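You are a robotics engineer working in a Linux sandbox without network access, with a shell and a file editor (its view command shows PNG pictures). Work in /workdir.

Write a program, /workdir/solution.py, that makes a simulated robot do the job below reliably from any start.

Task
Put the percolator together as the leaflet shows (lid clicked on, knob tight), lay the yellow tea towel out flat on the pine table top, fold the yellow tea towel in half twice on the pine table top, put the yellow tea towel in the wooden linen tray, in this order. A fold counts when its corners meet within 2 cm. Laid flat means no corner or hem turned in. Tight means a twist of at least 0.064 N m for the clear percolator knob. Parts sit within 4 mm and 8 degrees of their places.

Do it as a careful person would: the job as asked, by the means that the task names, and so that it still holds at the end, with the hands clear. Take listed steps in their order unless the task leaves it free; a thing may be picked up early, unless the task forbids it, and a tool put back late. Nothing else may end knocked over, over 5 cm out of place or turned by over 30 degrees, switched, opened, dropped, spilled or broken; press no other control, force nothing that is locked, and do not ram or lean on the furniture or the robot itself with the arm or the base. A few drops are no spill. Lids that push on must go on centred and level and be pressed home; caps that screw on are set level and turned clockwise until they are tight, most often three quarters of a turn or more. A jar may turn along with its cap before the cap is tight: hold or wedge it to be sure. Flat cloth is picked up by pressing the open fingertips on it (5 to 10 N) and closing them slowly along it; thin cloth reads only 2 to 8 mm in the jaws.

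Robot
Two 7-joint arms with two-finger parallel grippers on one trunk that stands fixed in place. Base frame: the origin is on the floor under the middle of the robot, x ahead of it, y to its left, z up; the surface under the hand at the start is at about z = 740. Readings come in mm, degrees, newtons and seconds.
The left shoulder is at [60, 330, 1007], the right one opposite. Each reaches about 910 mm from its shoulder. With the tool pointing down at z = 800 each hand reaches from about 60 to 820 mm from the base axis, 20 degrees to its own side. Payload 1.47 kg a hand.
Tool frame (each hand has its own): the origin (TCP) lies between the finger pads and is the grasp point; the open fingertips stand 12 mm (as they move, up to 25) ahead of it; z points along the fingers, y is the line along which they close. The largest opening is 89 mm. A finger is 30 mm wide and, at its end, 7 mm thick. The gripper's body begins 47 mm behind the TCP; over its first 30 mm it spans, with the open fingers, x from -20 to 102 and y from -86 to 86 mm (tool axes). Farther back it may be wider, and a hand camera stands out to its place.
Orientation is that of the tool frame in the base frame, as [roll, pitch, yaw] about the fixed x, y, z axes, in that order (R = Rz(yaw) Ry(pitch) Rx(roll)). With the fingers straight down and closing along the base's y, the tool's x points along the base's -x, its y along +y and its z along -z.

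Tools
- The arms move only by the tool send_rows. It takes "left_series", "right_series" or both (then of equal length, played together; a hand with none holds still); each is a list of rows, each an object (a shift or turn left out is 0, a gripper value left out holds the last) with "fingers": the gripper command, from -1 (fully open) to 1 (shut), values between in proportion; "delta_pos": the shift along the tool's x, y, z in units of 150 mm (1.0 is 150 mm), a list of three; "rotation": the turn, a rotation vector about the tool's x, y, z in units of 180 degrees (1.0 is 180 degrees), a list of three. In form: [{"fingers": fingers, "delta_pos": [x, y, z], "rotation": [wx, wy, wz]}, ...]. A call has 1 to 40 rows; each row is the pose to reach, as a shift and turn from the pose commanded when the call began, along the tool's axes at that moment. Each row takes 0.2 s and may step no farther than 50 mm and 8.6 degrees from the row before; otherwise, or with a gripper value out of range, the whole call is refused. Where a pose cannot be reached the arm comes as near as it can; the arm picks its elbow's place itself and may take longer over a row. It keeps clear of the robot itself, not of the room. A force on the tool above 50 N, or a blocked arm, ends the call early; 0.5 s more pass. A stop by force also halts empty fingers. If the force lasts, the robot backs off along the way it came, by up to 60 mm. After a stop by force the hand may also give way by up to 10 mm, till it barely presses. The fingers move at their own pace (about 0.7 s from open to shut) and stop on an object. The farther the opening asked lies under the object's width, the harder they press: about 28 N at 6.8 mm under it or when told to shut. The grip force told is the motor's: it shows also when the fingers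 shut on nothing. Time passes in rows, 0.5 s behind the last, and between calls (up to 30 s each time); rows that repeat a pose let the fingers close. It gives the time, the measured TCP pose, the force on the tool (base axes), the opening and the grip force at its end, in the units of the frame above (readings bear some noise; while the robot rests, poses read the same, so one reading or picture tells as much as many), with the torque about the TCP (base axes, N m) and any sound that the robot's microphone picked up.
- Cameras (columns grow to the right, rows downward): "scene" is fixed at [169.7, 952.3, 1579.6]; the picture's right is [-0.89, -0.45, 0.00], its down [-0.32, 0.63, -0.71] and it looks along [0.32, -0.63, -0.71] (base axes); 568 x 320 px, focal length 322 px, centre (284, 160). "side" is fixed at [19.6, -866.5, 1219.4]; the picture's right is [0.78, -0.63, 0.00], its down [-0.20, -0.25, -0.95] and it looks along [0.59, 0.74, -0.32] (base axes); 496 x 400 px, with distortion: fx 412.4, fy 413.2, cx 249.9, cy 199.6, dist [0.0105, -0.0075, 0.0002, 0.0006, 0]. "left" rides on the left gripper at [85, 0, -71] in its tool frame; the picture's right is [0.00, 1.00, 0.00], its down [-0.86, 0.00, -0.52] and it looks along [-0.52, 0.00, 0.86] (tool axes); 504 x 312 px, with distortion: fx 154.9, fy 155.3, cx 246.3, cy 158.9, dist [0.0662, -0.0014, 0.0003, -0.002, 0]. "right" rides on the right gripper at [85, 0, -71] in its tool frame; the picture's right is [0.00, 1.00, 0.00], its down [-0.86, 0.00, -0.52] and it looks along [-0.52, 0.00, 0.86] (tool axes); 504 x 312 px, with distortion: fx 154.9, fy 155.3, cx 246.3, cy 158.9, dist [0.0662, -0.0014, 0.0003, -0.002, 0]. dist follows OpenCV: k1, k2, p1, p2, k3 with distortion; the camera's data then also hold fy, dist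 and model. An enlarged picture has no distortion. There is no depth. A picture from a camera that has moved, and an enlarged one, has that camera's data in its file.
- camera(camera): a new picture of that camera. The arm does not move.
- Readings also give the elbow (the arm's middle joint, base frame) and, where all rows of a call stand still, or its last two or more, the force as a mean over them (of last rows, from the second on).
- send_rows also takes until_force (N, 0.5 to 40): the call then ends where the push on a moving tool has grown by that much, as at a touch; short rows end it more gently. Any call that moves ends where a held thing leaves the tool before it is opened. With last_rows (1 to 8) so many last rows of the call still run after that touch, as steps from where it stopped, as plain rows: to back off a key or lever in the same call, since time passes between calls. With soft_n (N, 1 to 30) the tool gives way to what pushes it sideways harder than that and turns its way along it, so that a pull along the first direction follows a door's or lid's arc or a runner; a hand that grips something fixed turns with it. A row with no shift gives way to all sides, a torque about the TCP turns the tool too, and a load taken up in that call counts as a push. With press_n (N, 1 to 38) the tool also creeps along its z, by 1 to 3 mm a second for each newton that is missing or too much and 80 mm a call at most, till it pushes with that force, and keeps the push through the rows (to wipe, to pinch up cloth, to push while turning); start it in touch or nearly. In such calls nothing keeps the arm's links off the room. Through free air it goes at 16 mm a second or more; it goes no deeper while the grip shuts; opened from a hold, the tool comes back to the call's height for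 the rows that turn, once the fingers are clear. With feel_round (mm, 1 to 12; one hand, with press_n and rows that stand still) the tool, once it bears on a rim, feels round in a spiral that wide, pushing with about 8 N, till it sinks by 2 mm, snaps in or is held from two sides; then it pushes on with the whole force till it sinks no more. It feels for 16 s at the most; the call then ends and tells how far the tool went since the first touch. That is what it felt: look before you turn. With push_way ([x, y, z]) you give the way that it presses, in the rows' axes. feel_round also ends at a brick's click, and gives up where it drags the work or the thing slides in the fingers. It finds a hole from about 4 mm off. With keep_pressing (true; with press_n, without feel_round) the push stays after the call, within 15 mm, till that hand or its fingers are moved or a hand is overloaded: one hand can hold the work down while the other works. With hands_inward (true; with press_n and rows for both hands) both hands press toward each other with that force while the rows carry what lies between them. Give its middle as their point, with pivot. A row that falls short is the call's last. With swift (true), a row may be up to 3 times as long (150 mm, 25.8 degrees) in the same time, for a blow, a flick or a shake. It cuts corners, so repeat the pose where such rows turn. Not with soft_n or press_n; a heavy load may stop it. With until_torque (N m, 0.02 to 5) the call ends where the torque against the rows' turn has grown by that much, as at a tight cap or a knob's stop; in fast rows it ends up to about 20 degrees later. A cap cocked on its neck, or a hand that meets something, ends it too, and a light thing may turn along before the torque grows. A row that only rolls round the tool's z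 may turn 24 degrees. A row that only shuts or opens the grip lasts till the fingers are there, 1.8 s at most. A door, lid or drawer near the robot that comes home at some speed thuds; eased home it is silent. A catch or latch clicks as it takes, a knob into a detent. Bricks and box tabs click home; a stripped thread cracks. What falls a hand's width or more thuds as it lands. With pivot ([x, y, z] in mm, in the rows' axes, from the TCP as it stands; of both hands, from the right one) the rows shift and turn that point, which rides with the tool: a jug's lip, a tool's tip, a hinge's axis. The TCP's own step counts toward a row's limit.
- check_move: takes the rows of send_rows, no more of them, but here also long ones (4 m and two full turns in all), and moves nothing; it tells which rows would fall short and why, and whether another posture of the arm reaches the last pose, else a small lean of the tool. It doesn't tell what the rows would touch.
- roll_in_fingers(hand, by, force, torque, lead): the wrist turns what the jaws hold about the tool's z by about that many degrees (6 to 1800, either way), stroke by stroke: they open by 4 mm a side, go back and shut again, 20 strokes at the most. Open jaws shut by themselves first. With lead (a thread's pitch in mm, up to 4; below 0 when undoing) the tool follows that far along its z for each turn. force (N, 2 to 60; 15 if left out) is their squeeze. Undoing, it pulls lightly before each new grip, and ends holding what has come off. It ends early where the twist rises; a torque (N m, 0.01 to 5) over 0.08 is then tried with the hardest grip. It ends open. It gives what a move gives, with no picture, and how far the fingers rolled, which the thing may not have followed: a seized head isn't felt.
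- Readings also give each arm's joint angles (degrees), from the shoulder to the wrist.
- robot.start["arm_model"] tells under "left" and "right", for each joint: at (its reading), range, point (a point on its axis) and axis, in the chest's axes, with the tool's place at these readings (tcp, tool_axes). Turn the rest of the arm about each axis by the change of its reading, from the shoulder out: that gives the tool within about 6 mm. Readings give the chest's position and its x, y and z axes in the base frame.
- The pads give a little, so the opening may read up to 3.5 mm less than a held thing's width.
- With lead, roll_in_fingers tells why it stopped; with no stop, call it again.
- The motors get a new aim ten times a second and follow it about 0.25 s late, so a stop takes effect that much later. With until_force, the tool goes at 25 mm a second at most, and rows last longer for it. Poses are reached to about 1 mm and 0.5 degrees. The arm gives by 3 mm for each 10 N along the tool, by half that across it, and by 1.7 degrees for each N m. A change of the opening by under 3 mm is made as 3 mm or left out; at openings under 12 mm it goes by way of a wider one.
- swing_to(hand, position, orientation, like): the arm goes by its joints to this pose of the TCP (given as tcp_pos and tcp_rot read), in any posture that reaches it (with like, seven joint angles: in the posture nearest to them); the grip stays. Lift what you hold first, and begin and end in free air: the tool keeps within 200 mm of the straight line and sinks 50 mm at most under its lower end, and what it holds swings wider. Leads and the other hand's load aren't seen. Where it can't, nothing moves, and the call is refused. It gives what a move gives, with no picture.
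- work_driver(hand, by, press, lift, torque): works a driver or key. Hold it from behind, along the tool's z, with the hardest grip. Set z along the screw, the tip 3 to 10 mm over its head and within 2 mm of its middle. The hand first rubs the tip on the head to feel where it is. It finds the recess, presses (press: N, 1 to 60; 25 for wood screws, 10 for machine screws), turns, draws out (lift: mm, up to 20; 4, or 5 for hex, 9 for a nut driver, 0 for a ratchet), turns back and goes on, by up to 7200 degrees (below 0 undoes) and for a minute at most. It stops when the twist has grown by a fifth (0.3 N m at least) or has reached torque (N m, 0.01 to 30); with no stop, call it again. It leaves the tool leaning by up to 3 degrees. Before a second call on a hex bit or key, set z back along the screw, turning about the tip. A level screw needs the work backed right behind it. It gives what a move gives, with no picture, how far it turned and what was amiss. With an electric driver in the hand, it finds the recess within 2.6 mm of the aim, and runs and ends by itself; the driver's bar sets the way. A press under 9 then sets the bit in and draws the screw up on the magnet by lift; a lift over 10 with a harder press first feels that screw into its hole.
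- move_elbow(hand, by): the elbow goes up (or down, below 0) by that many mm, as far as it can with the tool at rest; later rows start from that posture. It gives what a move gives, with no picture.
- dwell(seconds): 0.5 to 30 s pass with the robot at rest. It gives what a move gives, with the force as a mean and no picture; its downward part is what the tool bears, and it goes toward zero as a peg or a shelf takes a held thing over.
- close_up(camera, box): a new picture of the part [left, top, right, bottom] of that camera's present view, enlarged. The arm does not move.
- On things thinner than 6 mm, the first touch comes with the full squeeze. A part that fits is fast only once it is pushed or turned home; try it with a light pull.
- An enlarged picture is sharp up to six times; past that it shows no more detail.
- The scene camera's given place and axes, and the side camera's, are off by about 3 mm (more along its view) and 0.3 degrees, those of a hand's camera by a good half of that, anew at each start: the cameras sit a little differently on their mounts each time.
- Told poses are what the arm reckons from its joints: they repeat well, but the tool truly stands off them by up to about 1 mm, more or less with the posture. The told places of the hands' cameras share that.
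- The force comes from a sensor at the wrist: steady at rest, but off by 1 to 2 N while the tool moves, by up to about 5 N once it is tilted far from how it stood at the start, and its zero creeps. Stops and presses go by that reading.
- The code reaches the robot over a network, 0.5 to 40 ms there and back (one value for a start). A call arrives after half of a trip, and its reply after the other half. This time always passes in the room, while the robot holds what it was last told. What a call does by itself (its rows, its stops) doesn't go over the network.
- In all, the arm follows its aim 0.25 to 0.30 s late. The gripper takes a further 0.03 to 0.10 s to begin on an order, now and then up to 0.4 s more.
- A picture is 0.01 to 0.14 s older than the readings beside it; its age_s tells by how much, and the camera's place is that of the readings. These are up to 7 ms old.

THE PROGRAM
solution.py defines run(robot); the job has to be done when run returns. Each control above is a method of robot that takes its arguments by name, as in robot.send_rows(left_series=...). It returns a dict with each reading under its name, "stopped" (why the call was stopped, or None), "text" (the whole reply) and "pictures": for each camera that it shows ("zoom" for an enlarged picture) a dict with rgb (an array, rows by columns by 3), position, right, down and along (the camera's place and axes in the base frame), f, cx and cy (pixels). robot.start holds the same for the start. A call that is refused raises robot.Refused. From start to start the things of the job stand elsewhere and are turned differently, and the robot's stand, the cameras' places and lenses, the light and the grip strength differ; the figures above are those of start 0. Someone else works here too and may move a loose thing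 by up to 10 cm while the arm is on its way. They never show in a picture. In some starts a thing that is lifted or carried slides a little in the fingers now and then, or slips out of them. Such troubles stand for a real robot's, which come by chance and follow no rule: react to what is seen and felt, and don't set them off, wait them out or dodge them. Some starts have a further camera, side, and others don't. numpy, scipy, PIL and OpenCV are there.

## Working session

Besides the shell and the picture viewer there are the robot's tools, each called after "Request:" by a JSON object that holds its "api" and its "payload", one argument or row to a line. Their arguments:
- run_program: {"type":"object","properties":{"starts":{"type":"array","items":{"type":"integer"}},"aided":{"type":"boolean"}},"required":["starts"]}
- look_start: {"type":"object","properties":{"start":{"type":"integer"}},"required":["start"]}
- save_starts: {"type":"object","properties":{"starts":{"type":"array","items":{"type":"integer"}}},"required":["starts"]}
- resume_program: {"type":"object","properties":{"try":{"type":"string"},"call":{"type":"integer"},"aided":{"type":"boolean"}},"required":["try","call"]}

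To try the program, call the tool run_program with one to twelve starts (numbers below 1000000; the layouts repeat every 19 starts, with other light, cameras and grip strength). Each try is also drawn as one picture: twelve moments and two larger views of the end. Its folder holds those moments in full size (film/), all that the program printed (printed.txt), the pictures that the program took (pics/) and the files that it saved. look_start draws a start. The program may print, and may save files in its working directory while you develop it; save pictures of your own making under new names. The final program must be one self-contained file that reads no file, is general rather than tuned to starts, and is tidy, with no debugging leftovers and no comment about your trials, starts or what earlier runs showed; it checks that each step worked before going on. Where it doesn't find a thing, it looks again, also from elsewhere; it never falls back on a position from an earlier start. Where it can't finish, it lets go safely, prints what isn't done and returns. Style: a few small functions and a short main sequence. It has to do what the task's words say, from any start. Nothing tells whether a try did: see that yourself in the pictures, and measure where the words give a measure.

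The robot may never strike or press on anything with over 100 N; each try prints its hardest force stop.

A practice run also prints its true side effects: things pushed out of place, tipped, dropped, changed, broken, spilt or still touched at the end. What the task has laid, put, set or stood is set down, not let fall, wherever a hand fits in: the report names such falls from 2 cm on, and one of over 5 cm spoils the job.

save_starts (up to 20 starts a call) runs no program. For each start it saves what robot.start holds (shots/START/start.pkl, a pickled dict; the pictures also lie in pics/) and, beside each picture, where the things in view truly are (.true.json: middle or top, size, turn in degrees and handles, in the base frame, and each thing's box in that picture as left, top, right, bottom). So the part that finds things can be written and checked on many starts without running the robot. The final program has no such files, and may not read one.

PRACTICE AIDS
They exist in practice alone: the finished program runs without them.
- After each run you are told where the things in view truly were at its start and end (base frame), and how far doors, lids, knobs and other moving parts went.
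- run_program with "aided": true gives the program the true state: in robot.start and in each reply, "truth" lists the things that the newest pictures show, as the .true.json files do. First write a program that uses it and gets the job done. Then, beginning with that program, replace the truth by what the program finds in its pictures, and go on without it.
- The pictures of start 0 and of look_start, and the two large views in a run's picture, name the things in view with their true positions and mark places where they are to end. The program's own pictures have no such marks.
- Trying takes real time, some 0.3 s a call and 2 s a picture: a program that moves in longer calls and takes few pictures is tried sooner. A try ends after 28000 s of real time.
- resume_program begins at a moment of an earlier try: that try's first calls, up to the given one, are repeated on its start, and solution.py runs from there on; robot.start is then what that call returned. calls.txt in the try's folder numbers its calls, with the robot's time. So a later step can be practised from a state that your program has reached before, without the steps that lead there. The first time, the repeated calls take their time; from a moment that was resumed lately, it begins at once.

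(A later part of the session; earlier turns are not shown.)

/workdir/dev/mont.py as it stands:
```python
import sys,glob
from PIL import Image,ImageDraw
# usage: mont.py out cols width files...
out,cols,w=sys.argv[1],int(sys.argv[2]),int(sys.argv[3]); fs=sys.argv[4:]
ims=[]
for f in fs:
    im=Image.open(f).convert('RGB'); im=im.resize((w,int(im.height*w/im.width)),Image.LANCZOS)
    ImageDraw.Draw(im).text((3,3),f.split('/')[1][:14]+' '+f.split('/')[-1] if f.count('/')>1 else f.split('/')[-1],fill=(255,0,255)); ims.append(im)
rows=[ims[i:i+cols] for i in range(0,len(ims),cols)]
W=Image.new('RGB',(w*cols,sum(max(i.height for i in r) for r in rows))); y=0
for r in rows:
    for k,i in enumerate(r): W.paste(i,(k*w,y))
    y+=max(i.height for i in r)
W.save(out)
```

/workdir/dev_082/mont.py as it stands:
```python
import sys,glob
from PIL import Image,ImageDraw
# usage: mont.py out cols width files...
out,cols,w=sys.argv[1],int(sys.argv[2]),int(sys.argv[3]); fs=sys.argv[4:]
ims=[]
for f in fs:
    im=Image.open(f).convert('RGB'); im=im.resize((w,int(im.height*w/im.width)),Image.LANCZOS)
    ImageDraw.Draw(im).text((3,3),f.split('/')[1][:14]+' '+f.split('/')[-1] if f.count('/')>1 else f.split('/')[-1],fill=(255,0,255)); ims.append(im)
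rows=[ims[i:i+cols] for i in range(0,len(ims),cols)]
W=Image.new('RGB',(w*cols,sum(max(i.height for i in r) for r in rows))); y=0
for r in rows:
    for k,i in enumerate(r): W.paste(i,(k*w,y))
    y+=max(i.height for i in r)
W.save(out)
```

```bash
cd /workdir; cat mk.sh final.sh; cat dev/p5_percolator.py dev/p3_parts_see.py
```

```text
#!/bin/bash
cd /workdir/dev; cat p0_head.py p1_arms.py p2_view.py p3_parts_see.py p4_towel_see.py dbg.py "$@" > ../solution.py; cd ..; python3 -c "import solution"; date
#!/bin/bash
cd /workdir/dev; cat p0_head.py p1_arms.py p2_view.py p3_parts_see.py p4_towel_see.py p5_percolator.py p7_room.py p6_towel.py p8_main.py | grep -v '#DBG' | sed -E 's/except Failed as trouble:$/&/' > ../solution.py; cd ..; python3 -c "import solution"; wc -l solution.py; date
# ---------------------------------------------------------------- the percolator

# In the leaflet's order: width in the jaws, height of the fingertips over the part's foot,
# the part's own height, and the height of its foot over the table once it is set in.
PARTS = {"stem": (8.0, 85.0, 128.0, 4.0),
         "basket": (13.5, 12.0, 40.0, 74.0),
         "spreader": (16.0, 3.5, 12.0, 114.0),
         "lid": (32.0, 15.0, 25.0, 119.0),
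         "knob": (40.0, 8.0, 29.0, 137.0)}
OVER_POT = TABLE + 200.0


class Percolator:
    """The left hand's work on the percolator."""

    def __init__(self, arms):
        self.arms = arms
        self.places = {}

    def upright(self, xy, z, wrist=150.0):
        return pose(xy, z, self.arms.yaw_for("left", xy, wrist))

    def measure(self, name, near, reach=12.0, level=False, drops=(0.0,)):
        radius, height, _ = RINGS[name][0]
        shown = np.concatenate([circle(near + [0, 0, height - drop], radius + reach) for drop in drops])
        foot, share = fit_rings(self.arms.picture("left", shown), RINGS[name], near, reach, level, drops)
        log('   seen', name, foot, round(share, 2), 'near', near, [(t['centre'], t['tilt']) for t in self.arms.robot.seen if name in t['name']])  #DBG
        return foot, share

    def look_down(self, xy, height):
        """Bring the camera straight over a place."""
        goal = self.upright(xy, height)
        goal[:2] += 72.0 * toward(goal[3])
        self.arms.travel({"left": goal}, max(height, OVER_POT))

    def likely_places(self, name):
        """Where it was last seen, then the best matches in pictures from several sides."""
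        if name in self.places:
            yield self.places[name]
        z = TABLE + {"pot": 0.0, "lid on": PARTS["lid"][3]}.get(name, 4.0)
        for stand in ((400, 330), (340, 180), (380, 500)):
            self.arms.travel({"left": self.upright(stand, TABLE + 440)}, OVER_POT + 100)
            views = [self.arms.picture("left", patch((x, stand[1] - 250), (x + 290, stand[1] + 250), z + 40))
                     for x in (450, 200)]
            for other in PARTS.keys() - self.places.keys() - {name}:
                self.places[other] = best_places(views, RINGS[other], TABLE + 4.0)[0]
            yield from best_places(views, RINGS[name], z)

    def find(self, name, height=TABLE + 165):
        for near in self.likely_places(name):
            self.look_down(near, height)
            foot, share = self.measure(name, near, level=name == "knob")
            if share > 0.7 and abs(foot[2] - near[2]) < 10:
                self.places[name] = foot
                return foot
        raise Failed(f"the percolator's {name} was not found")

    def calibrate(self):
        """Learn how the camera sits on the hand, from the pot's rim seen from opposite sides."""
        pot, seen = self.find("pot", OVER_POT + 60), []
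        for wrist in (-30.0, 150.0):
            self.arms.travel({"left": self.upright(pot, OVER_POT + 60, wrist)}, OVER_POT + 60)
            seen.append(self.measure("pot", pot))
        (first, share), (second, other_share) = seen
        shift = np.r_[(first - second)[:2] / 2, TABLE - (first + second)[2] / 2]
        if min(share, other_share) < 0.7 or norm(shift) > 12:
            raise Failed("the pot's rim was not seen clearly")
        self.arms.camera_shift["left"] += self.arms.axes("left").T @ shift
        self.places["pot"] = second + shift
        log('shift', self.arms.camera_shift['left'])  #DBG

    def pick(self, name):
        """Grip a part; returns how far its foot hangs under the TCP."""
        arms, (width, tips, tall, _) = self.arms, PARTS[name]
        foot = self.find(name)
        hang = tips + fingertip(width)
        grip = self.upright(foot, foot[2] + hang)
        arms.travel({"left": raised(grip, tall - tips + 14)}, TABLE + 165, gap=width + 14)
        seen, share = self.measure(name, foot)
        if share < 0.5 or norm(seen - foot) > 7:
            raise Failed(f"the {name} is no longer where it was")
        arms.move({"left": grip}, speed=25, until_force=6)
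        if arms.place("left")[2] < grip[2] + 4:
            arms.fingers(["left"], 0)
        say(arms, name + ' held', 'left')  #DBG
        self.check_hold(name)
        return arms.place("left")[2] - foot[2]

    def holds(self, name):
        return abs(self.arms.gap("left") - PARTS[name][0]) < 4

    def check_hold(self, name):
        if not self.holds(name):
            raise Failed(f"the percolator's {name} is not in the hand")

    def target(self, name, height):
        """The axis that the part has to go down on."""
        if name == "knob":
            self.places.setdefault("lid on", self.places["pot"] + [0, 0, PARTS["lid"][3]])
            return self.find("lid on", height)
        pot = self.find("pot", height)
        if name in ("basket", "spreader"):
            return self.stem_tip(pot)
        return pot

    def stem_tip(self, pot):
        tip, share = self.measure("tip", np.r_[pot[:2], TABLE + PARTS["stem"][3]], reach=6.0, level=True)
        return tip if share > 0.6 else pot

    def lower(self, name, hang):
        """Carry the part over the pot and lower it to its seat; returns whether it got there."""
        arms, seat = self.arms, TABLE + PARTS[name][3]
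        height = max(seat + 30, TABLE + 155) + hang
        axis = self.target(name, max(height, OVER_POT))
        self.check_hold(name)
        arms.travel({"left": self.upright(axis, height)}, height, speed=120)
        offset = np.array([0.0, 0.0, -hang])
        if name != "knob":
            foot, share = self.measure(name, arms.place("left") + offset, reach=7.0, drops=np.arange(-2.0, 32.0, 2.0))
            offset = foot - arms.place("left") if share > 0.5 else offset
        self.check_hold(name)
        home = self.upright(axis - offset, seat - offset[2])
        arms.move({"left": raised(home, height - home[2])})
        touched = arms.move({"left": raised(home, -4)}, speed=25, until_force=5)
        say(arms, f'down {offset} high {arms.place("left")[2] - home[2]:.1f}', 'left')  #DBG
        if touched and arms.place("left")[2] > home[2] + 3.5 and name == "knob":
            arms.fingers(["left"], [0], press_n=8, feel_round=3)
        self.check_hold(name)
        return touched and arms.place("left")[2] < home[2] + (24 if name == "knob" else 3.5)

    def click_lid(self):
        for force in (14, 22, 30, 38):
            self.arms.fingers(["left"], [0] * 7, press_n=force)
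            say(self.arms, f'pressed {force}', 'left')  #DBG
            if "snap" in str(self.arms.now.get("heard")):
                return

    def regrip_knob(self, stand):
        """Grip the knob afresh, a little toward the pot's first stand so that the pot does not wander."""
        arms, (width, tips, _, seat) = self.arms, PARTS["knob"]
        height = TABLE + seat + tips + 3 + fingertip(width)
        arms.fingers(["left"], width + 20)
        arms.move({"left": self.upright(self.places["lid on"], height)})
        axis, share = self.measure("lid's rim", self.places["lid on"], reach=8.0, level=True)
        axis = self.places["lid on"] = axis if share > 0.5 else self.places["lid on"]
        arms.move({"left": self.upright(axis + np.clip(0.4 * (stand - axis), -2.5, 2.5), height)})
        arms.fingers(["left"], 0)
        self.check_hold("knob")

    def twist(self, angle, spin, press, **options):
        """Turn clockwise, pressing down so that the pot stays; returns the turn that was made."""
        arms = self.arms
        arms.fingers(["left"], [0, 0], press_n=press)
        yaw = arms.aim["left"][3]
        arms.move({"left": turned(arms.aim["left"], -angle)}, spin=spin, press_n=press, **options)
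        say(arms, f'turn {arms.now["left_ft_torque"]}', 'left'); knob_truth(arms)  #DBG
        return yaw - arms.aim["left"][3]

    def is_tight(self):
        """Draw the knob on in small turns, and read the twist at rest."""
        for _ in range(4):
            self.twist(3.0, spin=8, press=22)
            if self.arms.now["left_ft_torque"][2] > 0.22:
                return True
        return False

    def screw_knob(self):
        total, stand = 0.0, self.places["lid on"]
        for _ in range(20):
            self.regrip_knob(stand)
            total += self.twist(75.0, spin=25, press=14, until_torque=0.14)
            if (self.arms.now["stopped"] or self.arms.now["left_ft_torque"][2] > 0.12) and self.is_tight():
                if total > 250:
                    return
                total += self.twist(-30.0, spin=25, press=14)
        raise Failed("the percolator's knob did not get tight")

    def let_go(self, name):
        self.arms.fingers(["left"], PARTS[name][0] + 14)
        self.arms.move({"left": raised(self.arms.aim["left"], 45)}, speed=120)

    def put_back(self, name, hang):
        """Stand the part where it was taken from, if the hand still has it."""
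        if self.holds(name):
            stand = self.upright(self.places[name], self.places[name][2] + hang)
            self.arms.travel({"left": raised(stand, 40)}, OVER_POT + 60)
            self.arms.move({"left": raised(stand, -4)}, speed=25, until_force=4)
        self.let_go(name)

    def is_home(self, name):
        pot, seat = self.places["pot"], TABLE + PARTS[name][3]
        self.look_down(pot, OVER_POT + 10)
        foot, share = self.measure("tip" if name == "stem" else name, np.r_[pot[:2], seat], level=name == "stem")
        return share > 0.6 and norm((foot - pot)[:2]) < 10 and abs(foot[2] - seat) < 4

    def fit(self, name):
        hang = self.pick(name)
        try:
            if not any(self.lower(name, hang) for _ in range(4)):
                raise Failed(f"the percolator's {name} does not go in")
        except Failed:
            self.put_back(name, hang)
            raise
        if name == "lid":
            self.click_lid()
        if name != "knob":
            self.let_go(name)
            if not self.is_home(name):
                raise Failed(f"the percolator's {name} does not sit in its place")


def persist(step, *arguments, tries=4):
    """Do a step, and begin it anew where it fails."""
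    for left in reversed(range(tries)):
        try:
            return step(*arguments)
        except Failed as trouble:
            log('TROUBLE', trouble)  #DBG
            if not left:
                raise


def assemble_percolator(arms):
    """Returns where the pot then stands."""
    percolator = Percolator(arms)
    arms.swing("left", percolator.upright((400, 330), TABLE + 440))
    persist(percolator.calibrate)
    for name in PARTS:
        persist(percolator.fit, name)
    percolator.screw_knob()
    percolator.let_go("knob")
    return percolator.places["lid on"]


# ---------------------------------------------------------------- seeing round parts

# A part's round edges: radius, height over its foot, and 1 where the pale side is the inner one.
RINGS = {"pot": [(40.9, 125, -1)],
         "stem": [(25.2, 1, 1)],
         "tip": [(2.85, 128, 1)],
         "basket": [(36.2, 40, 1), (33.5, 40, -1), (4.2, 40, -1)],
         "spreader": [(37.2, 2, 1), (4.2, 12, -1)],
         "lid": [(45.1, 8, 1), (11.75, 25, -1)],
         "knob": [(17.35, 19.4, 1)]}
RINGS.update({"lid on": RINGS["lid"], "lid's rim": RINGS["lid"][:1]})


def paleness(rgb):
    """Steel and glass are pale in all three colours; wood and the teal tray lack one."""
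    return np.log(rgb.min(-1).astype(np.float32) + 25.0)


def ring_scores(views, rings, low, high, z, cell):
    """How well each place suits the foot of a part with these rings, from -1 to 1."""
    margin = int(50 / cell)
    total = 0.0
    for radius, height, sign in rings:
        plan = Plan(views, np.subtract(low, margin * cell), np.add(high, margin * cell), z + height, cell)
        slope = np.array(np.gradient(cv2.GaussianBlur(paleness(plan.rgb), (0, 0), 0.7)))
        slope *= morph(plan.seen, cv2.MORPH_ERODE, 3) / (np.hypot(*slope) + 0.03)
        out = np.mgrid[-margin:margin + 1, -margin:margin + 1] * cell
        far = np.hypot(*out) + 1e-6
        band = np.exp(-0.5 * ((far - radius) / (0.6 * cell)) ** 2)
        total = total - sign * sum(cv2.filter2D(s, -1, o / far * band / band.sum()) for s, o in zip(slope, out))
    inner = np.s_[margin:-margin, margin:-margin]
    return plan.xy[inner], total[inner] / len(rings)


def best_places(views, rings, z, count=2):
    """The places on the table's left half that suit these rings best."""
    xy, scores = ring_scores(views, rings, (190, 20), (760, 640), z, 1.5)
    peaks = scores == ndimage.maximum_filter(scores, 25)
    return [np.r_[place, z] for place in xy[peaks][np.argsort(-scores[peaks])[:count]]]


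def ring_edges(view, ring, foot, reach):
    """The rays through the sharpest change of tone along each spoke of a ring."""
    radius, height, sign = ring
    spokes = toward(np.arange(0, 360, 5 if radius > 6 else 15)).T
    radii = radius + np.linspace(-reach, reach, 41)
    points = foot + np.dstack([radii[:, None, None] * spokes, np.full((len(radii), len(spokes)), height)])
    tones = cv2.remap(view.rgb.min(-1).astype(np.float32), view.project(points).astype(np.float32), None,
                      cv2.INTER_LINEAR, borderMode=cv2.BORDER_REPLICATE)
    change = -sign * ndimage.gaussian_filter1d(tones, 2.5, axis=0, order=1, mode="nearest")
    return points[change.argmax(0), np.arange(len(spokes))] - view.eye


def fit_rings(view, rings, near, reach=12.0, level=False, drops=(0.0,)):
    """The foot of a part near this place, and the share of its edges that bear it out.

    Unless its `level` is known, the size of the rings tells how far away it is."""
    maps = [ring_scores([view], rings, near[:2] - reach, near[:2] + reach, near[2] - drop, 0.8) for drop in drops]
    best = np.argmax([scores.max() for _, scores in maps])
    xy, scores = maps[best]
    foot = np.r_[xy.reshape(-1, 2)[scores.argmax()], near[2] - drops[best]]
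    for width in (2.0, 1.2, 1.2):
        edges = [ring_edges(view, ring, foot, width) for ring in rings]

        def misses(guess):
            z = near[2] if level else guess[2]
            return np.concatenate([
                np.linalg.norm(view.eye[:2] + rays[:, :2] * (z + height - view.eye[2]) / rays[:, 2:] - guess[:2], axis=1)
                - radius for rays, (radius, height, _) in zip(edges, rings)])

        fit = least_squares(misses, foot, loss="cauchy", f_scale=0.25)
        foot = np.r_[fit.x[:2], near[2] if level else fit.x[2]]
    return foot, float(np.mean(np.abs(fit.fun) < 0.45))
```

```bash
cd /workdir; ./ev3.py 085; echo; ./ev3.py 084
```

```text
38: 21 36 T 55 89 100 [335/430/337/436 z9,2,0 -> 335/430/335/437 z6,1,0 1.0] 100 half4 50 patted<19 xy19 z4> 30 29 29 !do not meet 21 T !s 23 32 T 67 100 [324/432/328/420 z15,13,2 -> 319/433/329/420 z14,11,2 0.99] 100 half28 49 (16,15,17) (15,11,12) patted<38 xy38 z1> (17,11,12) (16,11,13) (15,12,12) !do not meet 31 T !s 47 T 54 57 40 T 45 77 98 [323/425/332/429 z7,0,0 STOP send_rows t 1402.2 l  stopped in row 3 (right hand): the force on the tool passed its STOP send_rows t 1402.2 r  stopped in row 3 (right hand): the force on the tool passed its -> 323/426/331/429 z5,0,0 0.98] 98 half36 54 (14,6,7) (15,6,6) patted<44 xy44 z2> (15,5,5) (15,4,4) (15,4,5) !do not meet 60 T 56 74 98 98 [328/420/323/432 z12,10,4 -> 330/421/326/432 z8,8,2 0.98] 98 half37 54 (14,7,6) (15,4,5) patted<45 xy45 z5> (14,3,4) (15,4,5) (15,3,3) !do not meet 38 T 46 !in the hand 46 !in the hand 47 38 46 T 56 74 85 99 [335/421/337/435 z5,2,0 -> 332/423/334/436 z8,5,0 0.99] 99 half16 50 (20,20,28) (19,19,27) (19,20,27) (18,19,26) !do not meet
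39: 21 45 T 55 97 99 99 99 90 52 T 56 89 88 52 T 55 76 85 99 98 97 98 98 98 89 88 88 99 99 [331/416/313/425 z24,13,7 -> 334/409/314/429 z18,9,7 1.0] 99 half34 50 patted<13 xy9 z12> (15,6,8) (15,7,8) (14,7,9) home<24 xy18 z17> DONE 1608
40: 15 45 T 53 64 !is too slight 64 79 99 101 [327/435/332/434 z15,7,5 -> 329/435/332/434 z10,5,4 1.0] 101 half4 50 patted<11 xy10 z5> (16,11,17) (15,11,17) (13,11,17) (18,12,17) !do not meet 23 T !s 28 T 55 72 75 100 [325/435/333/427 z15,6,0 -> 327/434/333/428 z12,2,0 0.99] 100 half3 50 patted<10 xy9 z5> home<10 xy9 z6> DONE 1462
41: 20 42 T 57 85 100 [328/425/326/427 z14,13,7 -> 329/424/324/427 z10,10,4 0.99] 99 half20 50 patted<14 xy12 z14> (3,8,12) (17,9,11) (15,8,13) (14,9,12) (15,9,12) !do not meet 11 T !s 15 17 T !s 19 37 T 35 40 T 62 94 89 98 90 101 [328/432/335/433 z12,3,0 STOP send_rows t 1225.6 l  stopped in row 3 (right hand): the force on the tool passed its STOP send_rows t 1225.6 r  stopped in row 3 (right hand): the force on the tool passed its -> 327/431/333/434 z11,2,0 1.0] 100 half4 50 patted<9 xy7 z8> 28 (48,39,51) 28 28 (44,36,49) !do not meet 18 T !s 22 37 T 54 66 !in the hand 65 40 T 57 87 98 99 99 100 [325/430/324/437 z16,6,0 -> 322/432/325/436 z13,3,0 1.0] 100 half5 49 patted<16 xy11 z16> 28 29 28 !do not meet 35 T !s 30 34 T 50 !in the hand 49 54 !be carried on 22 41 T 55 56 37 T 51 90 90 34 T 55 69 75 90 90 82 78 32 T 49 81 78 94 96 [329/417/323/421 z15,9,1 -> 325/422/329/420 z10,5,0 0.96] 96 half9 48 (6,8,12) patted<18 xy16 z13> home<16 xy15 z13> DONE 3982
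42: 19 36 T 50 83 99 [323/438/328/417 z19,12,2 -> 316/438/329/417 z12,8,0 1.0] 99 half6 50 patted<33 xy33 z13> (13,13,16) STOP send_rows t 567.1 l  stopped in row 3 (right hand): the force on the tool passed its  STOP send_rows t 567.1 r  stopped in row 3 (right hand): the force on the tool passed its  (13,11,14) (13,10,13) (13,11,15) !do not meet !was not found 19 12 T !s 14 17 T !s 17 23 T !s 23 T !s 35 T 55 81 99 98 [335/433/326/418 z12,0,0 -> 334/433/330/420 z3,2,0 0.99] 98 half24 48 (10,11,14) (11,12,13) patted<51 xy51 z1> (12,12,13) (12,12,14) (12,12,13) !do not meet !is too slight 17 T !s 16 23 T !s 23 32 T 52 T 41 69 78 91 98 [320/430/318/416 z18,18,12 -> 317/431/322/413 z12,12,8 0.98] 98 half10 50 patted<20 xy14 z17> (6,9,11) (8,7,12) (8,8,12) (8,7,11) (8,8,13) !do not meet 12 T !s 21 28 T !s 28 38 T 33 58 !is too slight 58 87 100 [331/428/336/436 z10,0,0 -> 332/427/336/436 z7,0,0 1.0] 100 half6 50 patted<13 xy8 z11> (6,12,5) (6,10,5) home<19 xy13 z14> DONE 2973
44: 20 32 T 53 76 84 84 80 78 86 101 99 [332/436/322/416 z13,0,0 STOP send_rows t 561.2 l  stopped in row 3 (right hand): the force on the tool passed its  STOP send_rows t 561.2 r  stopped in row 3 (right hand): the force on the tool passed its  -> 334/436/324/419 z11,0,0 0.99] 99 half7 52 patted<15 xy15 z4> (8,6,10) (7,7,11) home<11 xy11 z6> DONE 904
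45: 19 36 T 54 75 52 T 57 84 85 86 !of the fingers 87 !of the fingers 87 !of the fingers 86 !of the fingers 86 !of the fingers 87 !of the fingers 86 !of the fingers 86 !of the fingers 86 !of the fingers 87 !of the fingers 86 !of the fingers 87 !of the fingers 86 !of the fingers 87 !of the fingers 86 !of the fingers 87 !of the fingers 87 !of the fingers 87 !of the fingers 86 !of the fingers 86 !of the fingers 86 !of the fingers 87 !of the fingers 86 !of the fingers 86 !of the fingers
46: 44 T STOP send_rows t 152.7 l  stopped in row 11 (left hand): the force on the tool passed its  STOP send_rows t 152.7 r  stopped in row 11 (left hand): the force on the tool passed its  56 73 47 T 56 79 92 83 90 101 [317/434/332/429 z19,11,2 -> 317/433/334/424 z13,7,2 1.0] 101 half5 50 patted<17 xy10 z16> (7,6,10) home<24 xy17 z19> DONE 893
47: 20 T !s 32 T 54 78 99 [332/419/332/433 z6,6,0 -> 331/421/333/434 z3,3,0 0.99] 99 half5 50 (6,6,10) (10,8,13) patted<16 xy16 z2> (8,9,14) (9,9,14) (8,9,14) !do not meet 17 T !s 19 44 T 54 88 95 !of the fingers 95 !of the fingers 95 !of the fingers 95 !of the fingers 95 !of the fingers 95 !of the fingers 95 !of the fingers 95 99 [332/419/330/433 z11,5,5 !of the fingers -> 329/424/333/433 z7,7,5 0.98] 99 [329/424/333/433 z7,7,5 STOP swing_to t 1149.6 l  stopped (right hand): the arm was blocked (arm near the robot's  STOP swing_to t 1149.6 r  stopped (right hand): the arm was blocked (arm near the robot's  -> 328/425/333/433 z7,7,5 0.98] 99 half5 50 (22,13,15) (17,7,8) patted<24 xy23 z13> (19,6,8) (18,6,7) (18,6,8) !do not meet T !s 22 58 T 54 70 34 T 56 65 !in the hand 63 68 37 T 54 60 45 T 53 66 !in the hand 65 60 !in the hand 59 40 T 51 72 90 95 97 [333/434/301/418 z5,0,0 -> 332/433/300/413 z4,0,0 0.97] 97 half7 51 patted<12 xy11 z6> home<10 xy9 z6>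 DONE 2772
48: 19 20 T !s 40 T 43 51 !is too slight 50 33 T !s 30 T !s 17 T !s 17 47 T 62 74 75 73 70 50 T 58 100 [332/421/332/432 z12,5,4 -> 331/424/333/433 z11,4,4 0.99] 99 half7 51 (12,9,13) patted<14 xy14 z2> (13,8,13) (13,10,16) (13,10,15) !do not meet !in the hand 15 T !s 14 !was not found 14 3 T !s 14 12 T !s 15 8 T !s 12 11 T !s 18 23 T !s 32 T 37 90 99 [318/432/330/414 z18,8,7 STOP send_rows t 1780.0 l  stopped in row 3 (right hand): the force on the tool passed its STOP send_rows t 1780.0 r  stopped in row 3 (right hand): the force on the tool passed its -> 313/432/330/412 z12,6,5 0.98] 99 half9 52 (8,10,14) (11,11,16) patted<27 xy20 z20> (11,13,17) (11,13,17) (11,12,17) !do not meet !in the hand 18 17 T !s 19 33 T 46 28 T 37 88 87 50 T 57 80 77 84 81 77 83 91 82 83 95 99 [328/418/327/432 z13,12,0 -> 332/420/329/433 z7,0,0 0.99] 99 half11 52 (15,8,5) (14,9,4) patted<24 xy24 z6> (17,8,6) (17,7,6) (17,7,5) !do not meet 29 T 50 44 T 56 42 44 T 56 76 97 [319/414/325/431 z15,12,12 -> 329/407/328/432 z9,9,0 0.98] 97 half12 52 patted<12 xy11 z6> home<13 xy9 z12> DONE 3905
51: 22 !in the hand 23 36 T 56 44 32 T 56 86 84 43 T 48 54 44 T 57 68 65 40 T 57 81 99 [329/431/324/411 z17,11,2 STOP send_rows t 925.2 l  stopped in row 4 (right hand): the force on the tool passed its  STOP send_rows t 925.2 r  stopped in row 4 (right hand): the force on the tool passed its  -> 328/431/320/422 z13,2,0 0.98] 99 half13 51 patted<10 xy10 z5> (31,35,38) 28 (34,34,39) (39,40,48) !do not meet 13 T !s 17 23 T !s 28 T 53 73 80 92 89 85 99 [332/425/309/417 z19,15,4 STOP send_rows t 1760.5 l  stopped in row 3 (right hand): the force on the tool passed its STOP send_rows t 1760.5 r  stopped in row 3 (right hand): the force on the tool passed its -> 331/430/320/423 z11,10,4 0.97] 99 half10 52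 patted<9 xy9 z5> home<8 xy8 z7> DONE 2104
55: 22 41 T 61 83 100 [324/435/324/431 z16,15,2 -> 327/434/330/433 z11,7,2 0.99] 100 half4 50 patted<15 xy10 z13> home<14 xy9 z12> DONE 649

21: 21 42 T 57 75 95 100 half3 51 patted<12 xy7 z12> home<16 xy8 z16> DONE 639
27: 40 T 55 49 30 T 40 72 73 39 T 52 99 half28 53 (13,12,16) (15,11,16) patted<41 xy41 z4> (15,12,17) (16,10,17) (15,11,17) !do not meet 10 T !s 12 !is too slight 12 33 T 51 73 100 half7 53 patted<14 xy12 z7> home<13 xy13 z9> DONE 1305
28: 20 28 T !s 39 T 45 68 72 86 85 100 half5 49 patted<13 xy9 z11> home<13 xy6 z12> DONE 808
29: 19 29 T !s 41 T 57 62 34 T 54 52 30 T 56 86 101 half5 51 patted<16 xy13 z11> home<14 xy10 z14> DONE 964
30: 21 46 T 55 79 88 100 half3 51 patted<11 xy7 z10> !to its place 31 T !s 29 T !s 37 T 43 59 37 T 57 101 half3 51 (10,7,10) patted<14 xy14 z5> home<14 xy11 z13> DONE 1315
31: 21 35 T 52 86 100 half8 52 patted<15 xy14 z10> (13,7,12) home<11 xy8 z10> DONE 608
32: 21 T 57 55 !in the hand 55 95 52 T 55 82 91 100 half8 52 patted<9 xy9 z5> home<9 xy9 z5> DONE 856
33: 21 42 T 54 65 47 T 54 88 101 half7 51 patted<11 xy11 z8> home<12 xy9 z12> DONE 725
34: 22 35 T 60 75 94 101 half8 51 patted<12 xy12 z5> home<10 xy8 z9> DONE 652
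36: 22 39 T 56 71 96 51 T 57 62 51 T 57 75 99 half6 50 patted<13 xy11 z8> home<13 xy7 z12> DONE 873
37: 22 37 T 59 64 48 T 53 72 84 !be carried on 84 44 T 57 74 92 73 80 93 99 half17 52 (12,14,15) (10,12,11) patted<41 xy41 z11> (11,13,13) (12,13,16) (23,20,26) (24,21,27) (23,20,27) !do not meet 23 T !s 19 T !s 40 T 55 66 !is too slight 66 94 100 half16 50 patted<18 xy18 z8> (10,8,11) (10,11,13) (9,9,10) home<16 xy14 z10> DONE 1820
43: 20 42 T 55 39 55 T 58 42 56 T 57 76 86 87 89 90 99 half11 51 patted<15 xy6 z15> home<21 xy11 z18> DONE 1070
```

```bash
cd /workdir; ls runs/085_start45/p*.png | head -20; grep -n -E "ZONE|HEM|TROUBLE" runs/085_start45/log.txt | head -24; grep -n -E "ZONE|fingers" runs/085_start47/log.txt | head; grep -n -B3 "of the fingers" runs/085_start47/log.txt | grep LOOK | head -3
```

```text
runs/085_start45/p01_.png
runs/085_start45/p02_.png
runs/085_start45/p03_.png
runs/085_start45/p06_.png
runs/085_start45/p07_.png
runs/085_start45/p08_.png
runs/085_start45/p11_.png
runs/085_start45/p14_.png
runs/085_start45/p17_.png
runs/085_start45/p18_.png
runs/085_start45/p19_.png
runs/085_start45/p20_.png
runs/085_start45/p21_.png
runs/085_start45/p22_.png
runs/085_start45/p23_.png
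runs/085_start45/p24_.png
runs/085_start45/p25_.png
runs/085_start45/p26_.png
runs/085_start45/p27_.png
runs/085_start45/p28_.png
13:[   83] ZONE [ 214.  -444.   640.3  135.2] 104.7
24:[  230] HEM 0.93 [(44, 0), (45, 0)]
40:[  451] HEM 1.05 [(45, 0), (44, 0)]
47:[  548] HEM 0.99 [(45, 0), (45, 0)]
54:[  625] HEM 1.0 [(45, 0), (44, 0)]
61:[  705] HEM 1.05 [(44, 0), (45, 0)]
63:[  713] TROUBLE something is in the way of the fingers
66:[  730] HEM 1.04 [(45, 0), (45, 0)]
68:[  736] TROUBLE something is in the way of the fingers
72:[  751] HEM 1.05 [(45, 0), (45, 0)]
74:[  758] TROUBLE something is in the way of the fingers
77:[  773] HEM 1.05 [(45, 0), (45, 0)]
79:[  780] TROUBLE something is in the way of the fingers
82:[  794] HEM 1.04 [(45, 0), (45, 0)]
84:[  801] TROUBLE something is in the way of the fingers
89:[  814] HEM 1.05 [(45, 0), (45, 0)]
91:[  820] TROUBLE something is in the way of the fingers
94:[  835] HEM 1.05 [(45, 0), (45, 0)]
96:[  843] TROUBLE something is in the way of the fingers
101:[  857] HEM 1.05 [(45, 0), (45, 0)]
103:[  863] TROUBLE something is in the way of the fingers
106:[  878] HEM 1.05 [(45, 0), (45, 0)]
108:[  885] TROUBLE something is in the way of the fingers
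111:[  900] HEM 1.04 [(45, 0), (45, 0)]
13:[   80] ZONE [ 212. -438.  616.  148.] 102.5
116:[ 1326] TROUBLE something is in the way of the fingers
122:[ 1345] TROUBLE something is in the way of the fingers
128:[ 1363] TROUBLE something is in the way of the fingers
134:[ 1382] TROUBLE something is in the way of the fingers
140:[ 1401] TROUBLE something is in the way of the fingers
146:[ 1421] TROUBLE something is in the way of the fingers
152:[ 1440] TROUBLE something is in the way of the fingers
166:[ 1542] TROUBLE something is in the way of the fingers
```

```bash
cd /workdir; sed -n 54,70p runs/085_start45/log.txt | cut -c1-260; sed -n 108,124p runs/085_start47/log.txt | cut -c1-220; python3 dev/mont.py /tmp/a.png 3 520 runs/085_start45/p14_.png runs/085_start45/p17_.png runs/085_start45/p20_.png $(ls runs/085_start47/p*.png | sed -n '19,21p')
```

```text
[  625] HEM 1.0 [(45, 0), (44, 0)]
[  643] shut t 409.3 l [572.5  33.  764.7  88.2  -1.2  -0.2] F [ 1.9 -0.2  6.3] gap 6.5 4.8 q [ 17  40  15  96 -12  46 -54] 
[  643] shut t 409.3 r [ 580.  -252.6  768.2  -89.9    0.3   -0.2] F [1.1 0.4 7.2] gap 7.7 8.2 q [ -9  29  18 116 -14  37 -72] 
[  665] WIDTH 293 2.0 2.0 [-0.3 -1.3  0. ] [88, -90]
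[  688] P lay      <472> 568,-225,741  570,47,763    251,49,748    240,-290,741  | l 570,33,770 g2.0 F-0 T0.00,0.03 r 570,-255,771 g2.0 F2 T-0.12,0.16
[  705]    true [[569, -225, 741], [586, 47, 746], [251, 49, 748], [240, -290, 741]] open 0.84 top 762.0
[  705] LOOK17  area 0.869 hems [1.05, 0.96, 0.84]
[  705] HEM 1.05 [(44, 0), (45, 0)]
[  712] SHORT [('l', array([280, -23, 798]), array([279, -23, 764,  90,   0,   0])), ('r', array([ 263, -329,  805]), array([ 263, -329,  764,  -74,    1,    0]))] ["ow 2: the arm would meet the robot's body; short by 7.0 mm and 0.0 degrees)"]
[  713] TROUBLE something is in the way of the fingers
[  730]    true [[569, -225, 741], [586, 47, 746], [251, 49, 748], [240, -290, 741]] open 0.84 top 762.0
[  730] LOOK18  area 0.87 hems [1.04, 0.97, 0.84]
[  730] HEM 1.04 [(45, 0), (45, 0)]
[  735] SHORT [('l', array([264,  29, 798]), array([264,  29, 764,  90,   1,   0])), ('r', array([ 264, -327,  804]), array([ 264, -328,  764,  -71,    1,    0]))] ["ow 2: the arm would meet the robot's body; short by 6.0 mm and 0.0 degrees)"]
[  736] TROUBLE something is in the way of the fingers
[  742] SHORT [('r', array([ 264, -328,  792]), array([ 264, -327,  852,  -72,    1,    0]))] ["ow 1: the arm would meet the robot's body; short by 30.0 mm and 0.0 degrees)"]
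[  751]    true [[569, -225, 741], [586, 47, 746], [251, 49, 748], [240, -290, 741]] open 0.84 top 762.0
[ 1261] shut t 777.2 r [ 286.7 -302.3  766.2  -97.8    1.8    0.1] F [-2.   0.8  4.5] gap 2.4 28.1 q [ 61 -47 -77 173 -72  48 -29] 
[ 1283] WIDTH 402 2.8 2.4 [-0.4 -1.2  0.2] [91, -87]
[ 1303] P lay      <510> 247,-324,741  279,104,747   548,88,748    548,-329,764  | l 548,76,772 g2.8 F0 T-0.04,0.02 r 547,-320,771 g2.4 F0 T0.09,-0.12
[ 1320]    true [[249, -310, 741], [308, 113, 746], [618, 82, 750], [579, -332, 751]] open 0.95 top 757.0
[ 1320] LOOK30  area 0.954 hems [1.16]
[ 1320]    box 435.0 340.0 sizes [  6.2  -3.7 -13.8 -23.9] askew 8 stray 8.0 missing 7.2
[ 1320] HEM 1.16 [(45, 0), (45, 0)]
[ 1326] SHORT [('l', array([317, 105, 797]), array([317, 106, 764,  77,   1,   0])), ('r', array([ 262, -294,  802]), array([ 262, -294,  764,  -98,    1,    0]))] ["ow 2: the arm would meet the robot's body; short by 4.
[ 1326] TROUBLE something is in the way of the fingers
[ 1340]    true [[249, -310, 741], [308, 113, 746], [618, 82, 750], [579, -332, 751]] open 0.95 top 757.0
[ 1340] LOOK31  area 0.957 hems [1.16]
[ 1340]    box 435.0 340.0 sizes [  6.9  -1.7 -13.7 -24.4] askew 9 stray 8.2 missing 8.5
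[ 1340] HEM 1.16 [(45, 0), (45, 0)]
[ 1344] SHORT [('l', array([317, 105, 797]), array([317, 105, 764,  79,   1,   0])), ('r', array([ 262, -294,  800]), array([ 262, -294,  764,  -97,    1,    0]))] ["ow 2: the arm would meet the robot's body; short by 3.
[ 1345] TROUBLE something is in the way of the fingers
[ 1357]    true [[249, -310, 741], [308, 113, 746], [618, 82, 750], [579, -332, 751]] open 0.95 top 757.0
[ 1358] LOOK32  area 0.955 hems [1.16]
```

View /tmp/a.png

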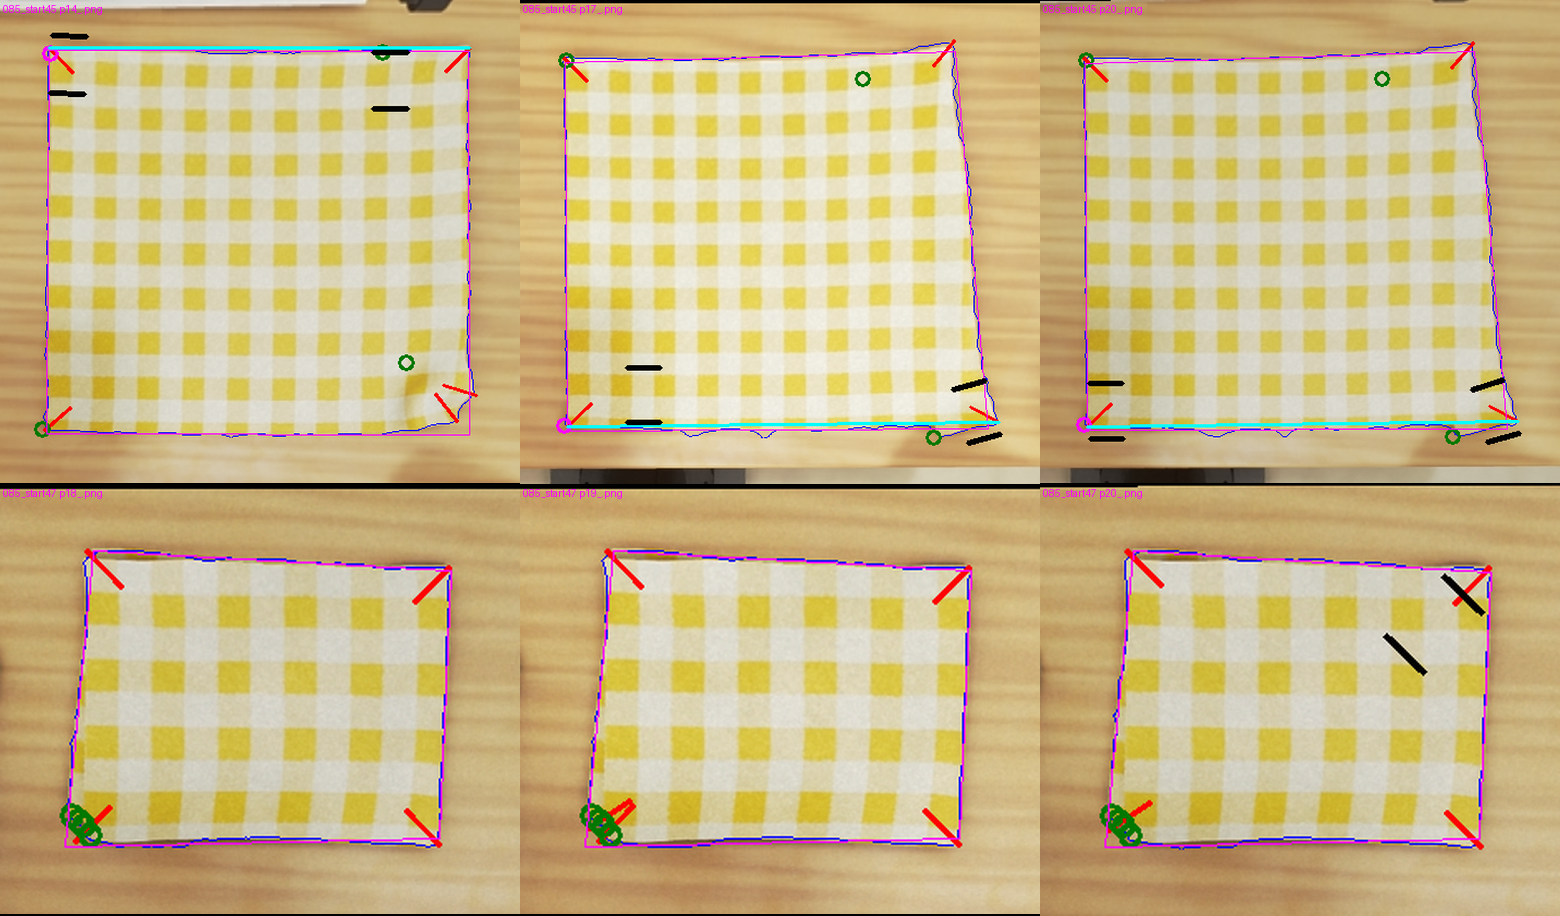

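```bash
cd /workdir; for s in 38 40 41 51; do echo "== $s"; grep -E "LOOK|P (patted|in|end|folded|smoothed)|meet" runs/085_start$s/log.txt | cut -c9-100 | grep -v -E "area (0\.[3-9][1-9]|1\.|0\.[4-9]|0\.1|0\.2[0-2])" | tr '\n' ';' | sed -E 's/hems \[[^]]*\]//g; s/ +/ /g' | cut -c1-1800; echo; done
```

```text
== 38
P folded <19> 341,108,741 342,103,746 351,120,743 340,105,742 |;LOOK12 area 0.254 ;P smoothed <18> 347,126,741 350,129,748 357,137,743 346,123,742 |;LOOK13 area 0.253 ;P patted <19> 347,126,741 349,129,745 358,138,743 346,123,742 |;LOOK15 area 0.255 ;LOOK16 area 0.257 ;P in <144> 265,-271,787 340,-158,748 341,-155,747 280,-258,792 |;LOOK17 area 0.302 ;LOOK18 area 0.297 ;LOOK19 area 0.299 ;TROUBLE the folded towel's corners do not meet;LOOK21 area 0.232 ;P folded <42> 343,106,758 360,113,741 372,124,741 356,85,741 |;LOOK29 area 0.267 ;P smoothed <38> 344,119,741 361,120,741 373,131,741 363,94,742 |;LOOK30 area 0.264 ;P patted <38> 343,119,741 361,120,741 373,132,741 363,95,742 |;LOOK32 area 0.265 ;LOOK33 area 0.267 ;LOOK34 area 0.265 ;TROUBLE the folded towel's corners do not meet;LOOK35 area 0.265 ;LOOK37 area 0.248 ;P folded <48> 329,111,742 323,101,746 369,115,743 363,105,742 |;LOOK53 area 0.275 ;P smoothed <44> 329,113,741 325,112,741 369,116,743 363,107,742 |;LOOK54 area 0.276 ;P patted <44> 329,114,741 325,112,741 369,117,743 363,107,742 |;LOOK56 area 0.277 ;LOOK57 area 0.277 ;LOOK58 area 0.278 ;TROUBLE the folded towel's corners do not meet;LOOK59 area 0.277 ;P folded <47> 328,109,741 325,105,750 370,117,743 363,107,742 |;LOOK73 area 0.277 ;P smoothed <44> 330,115,741 329,117,750 372,122,743 365,112,742 |;LOOK74 area 0.277 ;P patted <45> 330,116,741 328,118,746 373,122,743 365,112,742 |;LOOK76 area 0.277 ;LOOK77 area 0.279 ;LOOK78 area 0.278 ;TROUBLE the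 folded towel's corners do not meet;LOOK79 area 0.278 ;P folded <47> 340,107,751 366,120,746 380,130,741 347,102,741 |;LOOK100 area 0.272 ;P smoothed <45> 341,109,748 365,120,744 380,130,742 347,103,741 |;LOOK101 area 0.271 ;LOOK102 area 0.27 ;LOOK103 area 0.271 ;TROUBLE the folded towel's corners do not meet;

== 40
P folded <13> 332,53,743 330,47,743 322,49,749 332,51,741 |;LOOK19 area 0.257 ;P smoothed <13> 332,57,743 330,52,744 323,54,750 332,54,741 |;LOOK20 area 0.257 ;P patted <11> 333,58,743 331,53,743 323,55,746 333,55,741 |;LOOK22 area 0.254 ;LOOK23 area 0.257 ;P in <23> 345,-216,747 343,-225,749 345,-220,756 328,-231,747 |;LOOK24 area 0.259 ;P end <23> 346,-216,747 344,-225,749 345,-220,756 328,-231,747 |;LOOK25 area 0.26 ;LOOK26 area 0.257 ;LOOK27 area 0.26 ;TROUBLE the folded towel's corners do not meet;LOOK28 area 0.231 ;LOOK29 area 0.265 ;LOOK30 area 0.283 ;P folded <10> 328,51,743 326,46,743 321,47,748 328,47,741 |;LOOK43 area 0.256 ;P smoothed <10> 329,53,743 327,49,744 323,50,749 329,50,741 |;LOOK44 area 0.257 ;P patted <10> 329,54,743 327,50,743 321,51,746 330,51,741 |;LOOK46 area 0.256 ;LOOK47 area 0.255 ;P in <10> 335,-223,749 333,-229,751 332,-228,756 336,-228,747 |;LOOK48 area 0.255 ;P end <10> 336,-222,749 333,-228,749 330,-229,753 338,-227,747 |;LOOK49 area 0.256 ;

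== 41
P folded <18> 353,100,750 346,90,750 343,97,741 344,86,755 |;LOOK12 area 0.252 ;P smoothed <16> 354,105,749 346,96,749 344,102,741 347,98,756 |;LOOK13 area 0.252 ;P patted <14> 354,106,748 346,97,748 344,102,741 346,100,755 |;LOOK15 area 0.252 ;LOOK16 area 0.252 ;P in <21> 340,-182,752 328,-198,759 323,-192,747 337,-188,762 |;LOOK17 area 0.265 ;P end <22> 342,-181,751 330,-198,758 325,-192,747 338,-186,756 |;LOOK18 area 0.264 ;LOOK19 area 0.263 ;LOOK20 area 0.265 ;TROUBLE the folded towel's corners do not meet;LOOK30 area 0.255 ;P folded <9> 344,89,743 344,91,747 339,93,749 343,92,741 |;LOOK49 area 0.252 ;P smoothed <9> 345,93,743 344,95,748 341,98,749 343,96,741 |;LOOK50 area 0.252 ;P patted <9> 346,93,743 345,95,747 342,99,749 344,95,741 |;LOOK52 area 0.252 ;LOOK53 area 0.253 ;P in <93> 305,-233,777 341,-197,753 354,-181,749 305,-254,778 |;LOOK54 area 0.288 ;LOOK55 area 0.289 ;LOOK56 area 0.289 ;TROUBLE the folded towel's corners do not meet;P folded <17> 344,94,741 345,89,757 346,101,749 344,90,743 |;LOOK84 area 0.25 ;P smoothed <19> 344,99,741 347,97,760 347,106,749 345,96,743 |;LOOK85 area 0.25 ;P patted <16> 344,100,741 347,98,757 347,107,748 344,96,743 |;LOOK87 area 0.25 ;LOOK88 area 0.248 ;P in <173> 279,-327,814 351,-187,758 347,-180,752 315,-250,764 |;LOOK89 area 0.289 ;LOOK90 area 0.292 ;LOOK91 area 0.29 ;TROUBLE the folded towel's corners do not meet;LOOK93 area 0.302 ;P folded <36> 361,105,746 355,84,774 364,94,765 358,98,745 |;LOOK150 area 0.252 ;P smoothed <21> 360,107,745 360,100,765 360,94,760 357,100,744 |;LOOK151 area 0.252 ;P patted <18> 361,108,745 356,101,757 355,93,754 357,101,744 |;LOOK153 area 0.25 ;LOOK154 area 0.25 ;P in <26> 340,-191,751 352,-198,773 349,-204,769 344,-191,754 |;LOOK155 area 0.249 ;P end <17> 343,-189,750 349,-196,763 341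,-205

== 51
LOOK2 area 0.234 ;P folded <23> 333,100,749 330,92,745 326,96,744 327,78,749 |;LOOK39 area 0.252 ;P smoothed <12> 334,104,749 331,95,745 327,99,743 330,93,749 |;LOOK40 area 0.253 ;P patted <10> 335,104,747 331,96,745 328,99,743 329,96,748 |;LOOK42 area 0.253 ;LOOK43 area 0.255 ;P in <104> 343,-188,749 312,-253,764 305,-280,779 342,-190,751 |;LOOK44 area 0.278 ;LOOK45 area 0.282 ;LOOK46 area 0.275 ;TROUBLE the folded towel's corners do not meet;LOOK49 area 0.234 ;LOOK50 area 0.247 ;LOOK51 area 0.281 ;P folded <18> 333,96,748 334,95,746 331,98,741 323,83,746 |;LOOK73 area 0.254 ;P smoothed <9> 332,99,746 333,98,744 330,100,741 325,94,746 |;LOOK74 area 0.254 ;P patted <9> 332,100,746 333,98,744 330,101,741 324,96,745 |;LOOK76 area 0.255 ;LOOK77 area 0.257 ;P in <11> 351,-175,756 352,-175,754 346,-177,747 348,-180,757 |;LOOK78 area 0.254 ;P end <9> 353,-174,753 353,-174,751 347,-177,747 346,-179,753 |;LOOK79 area 0.253 ;
```

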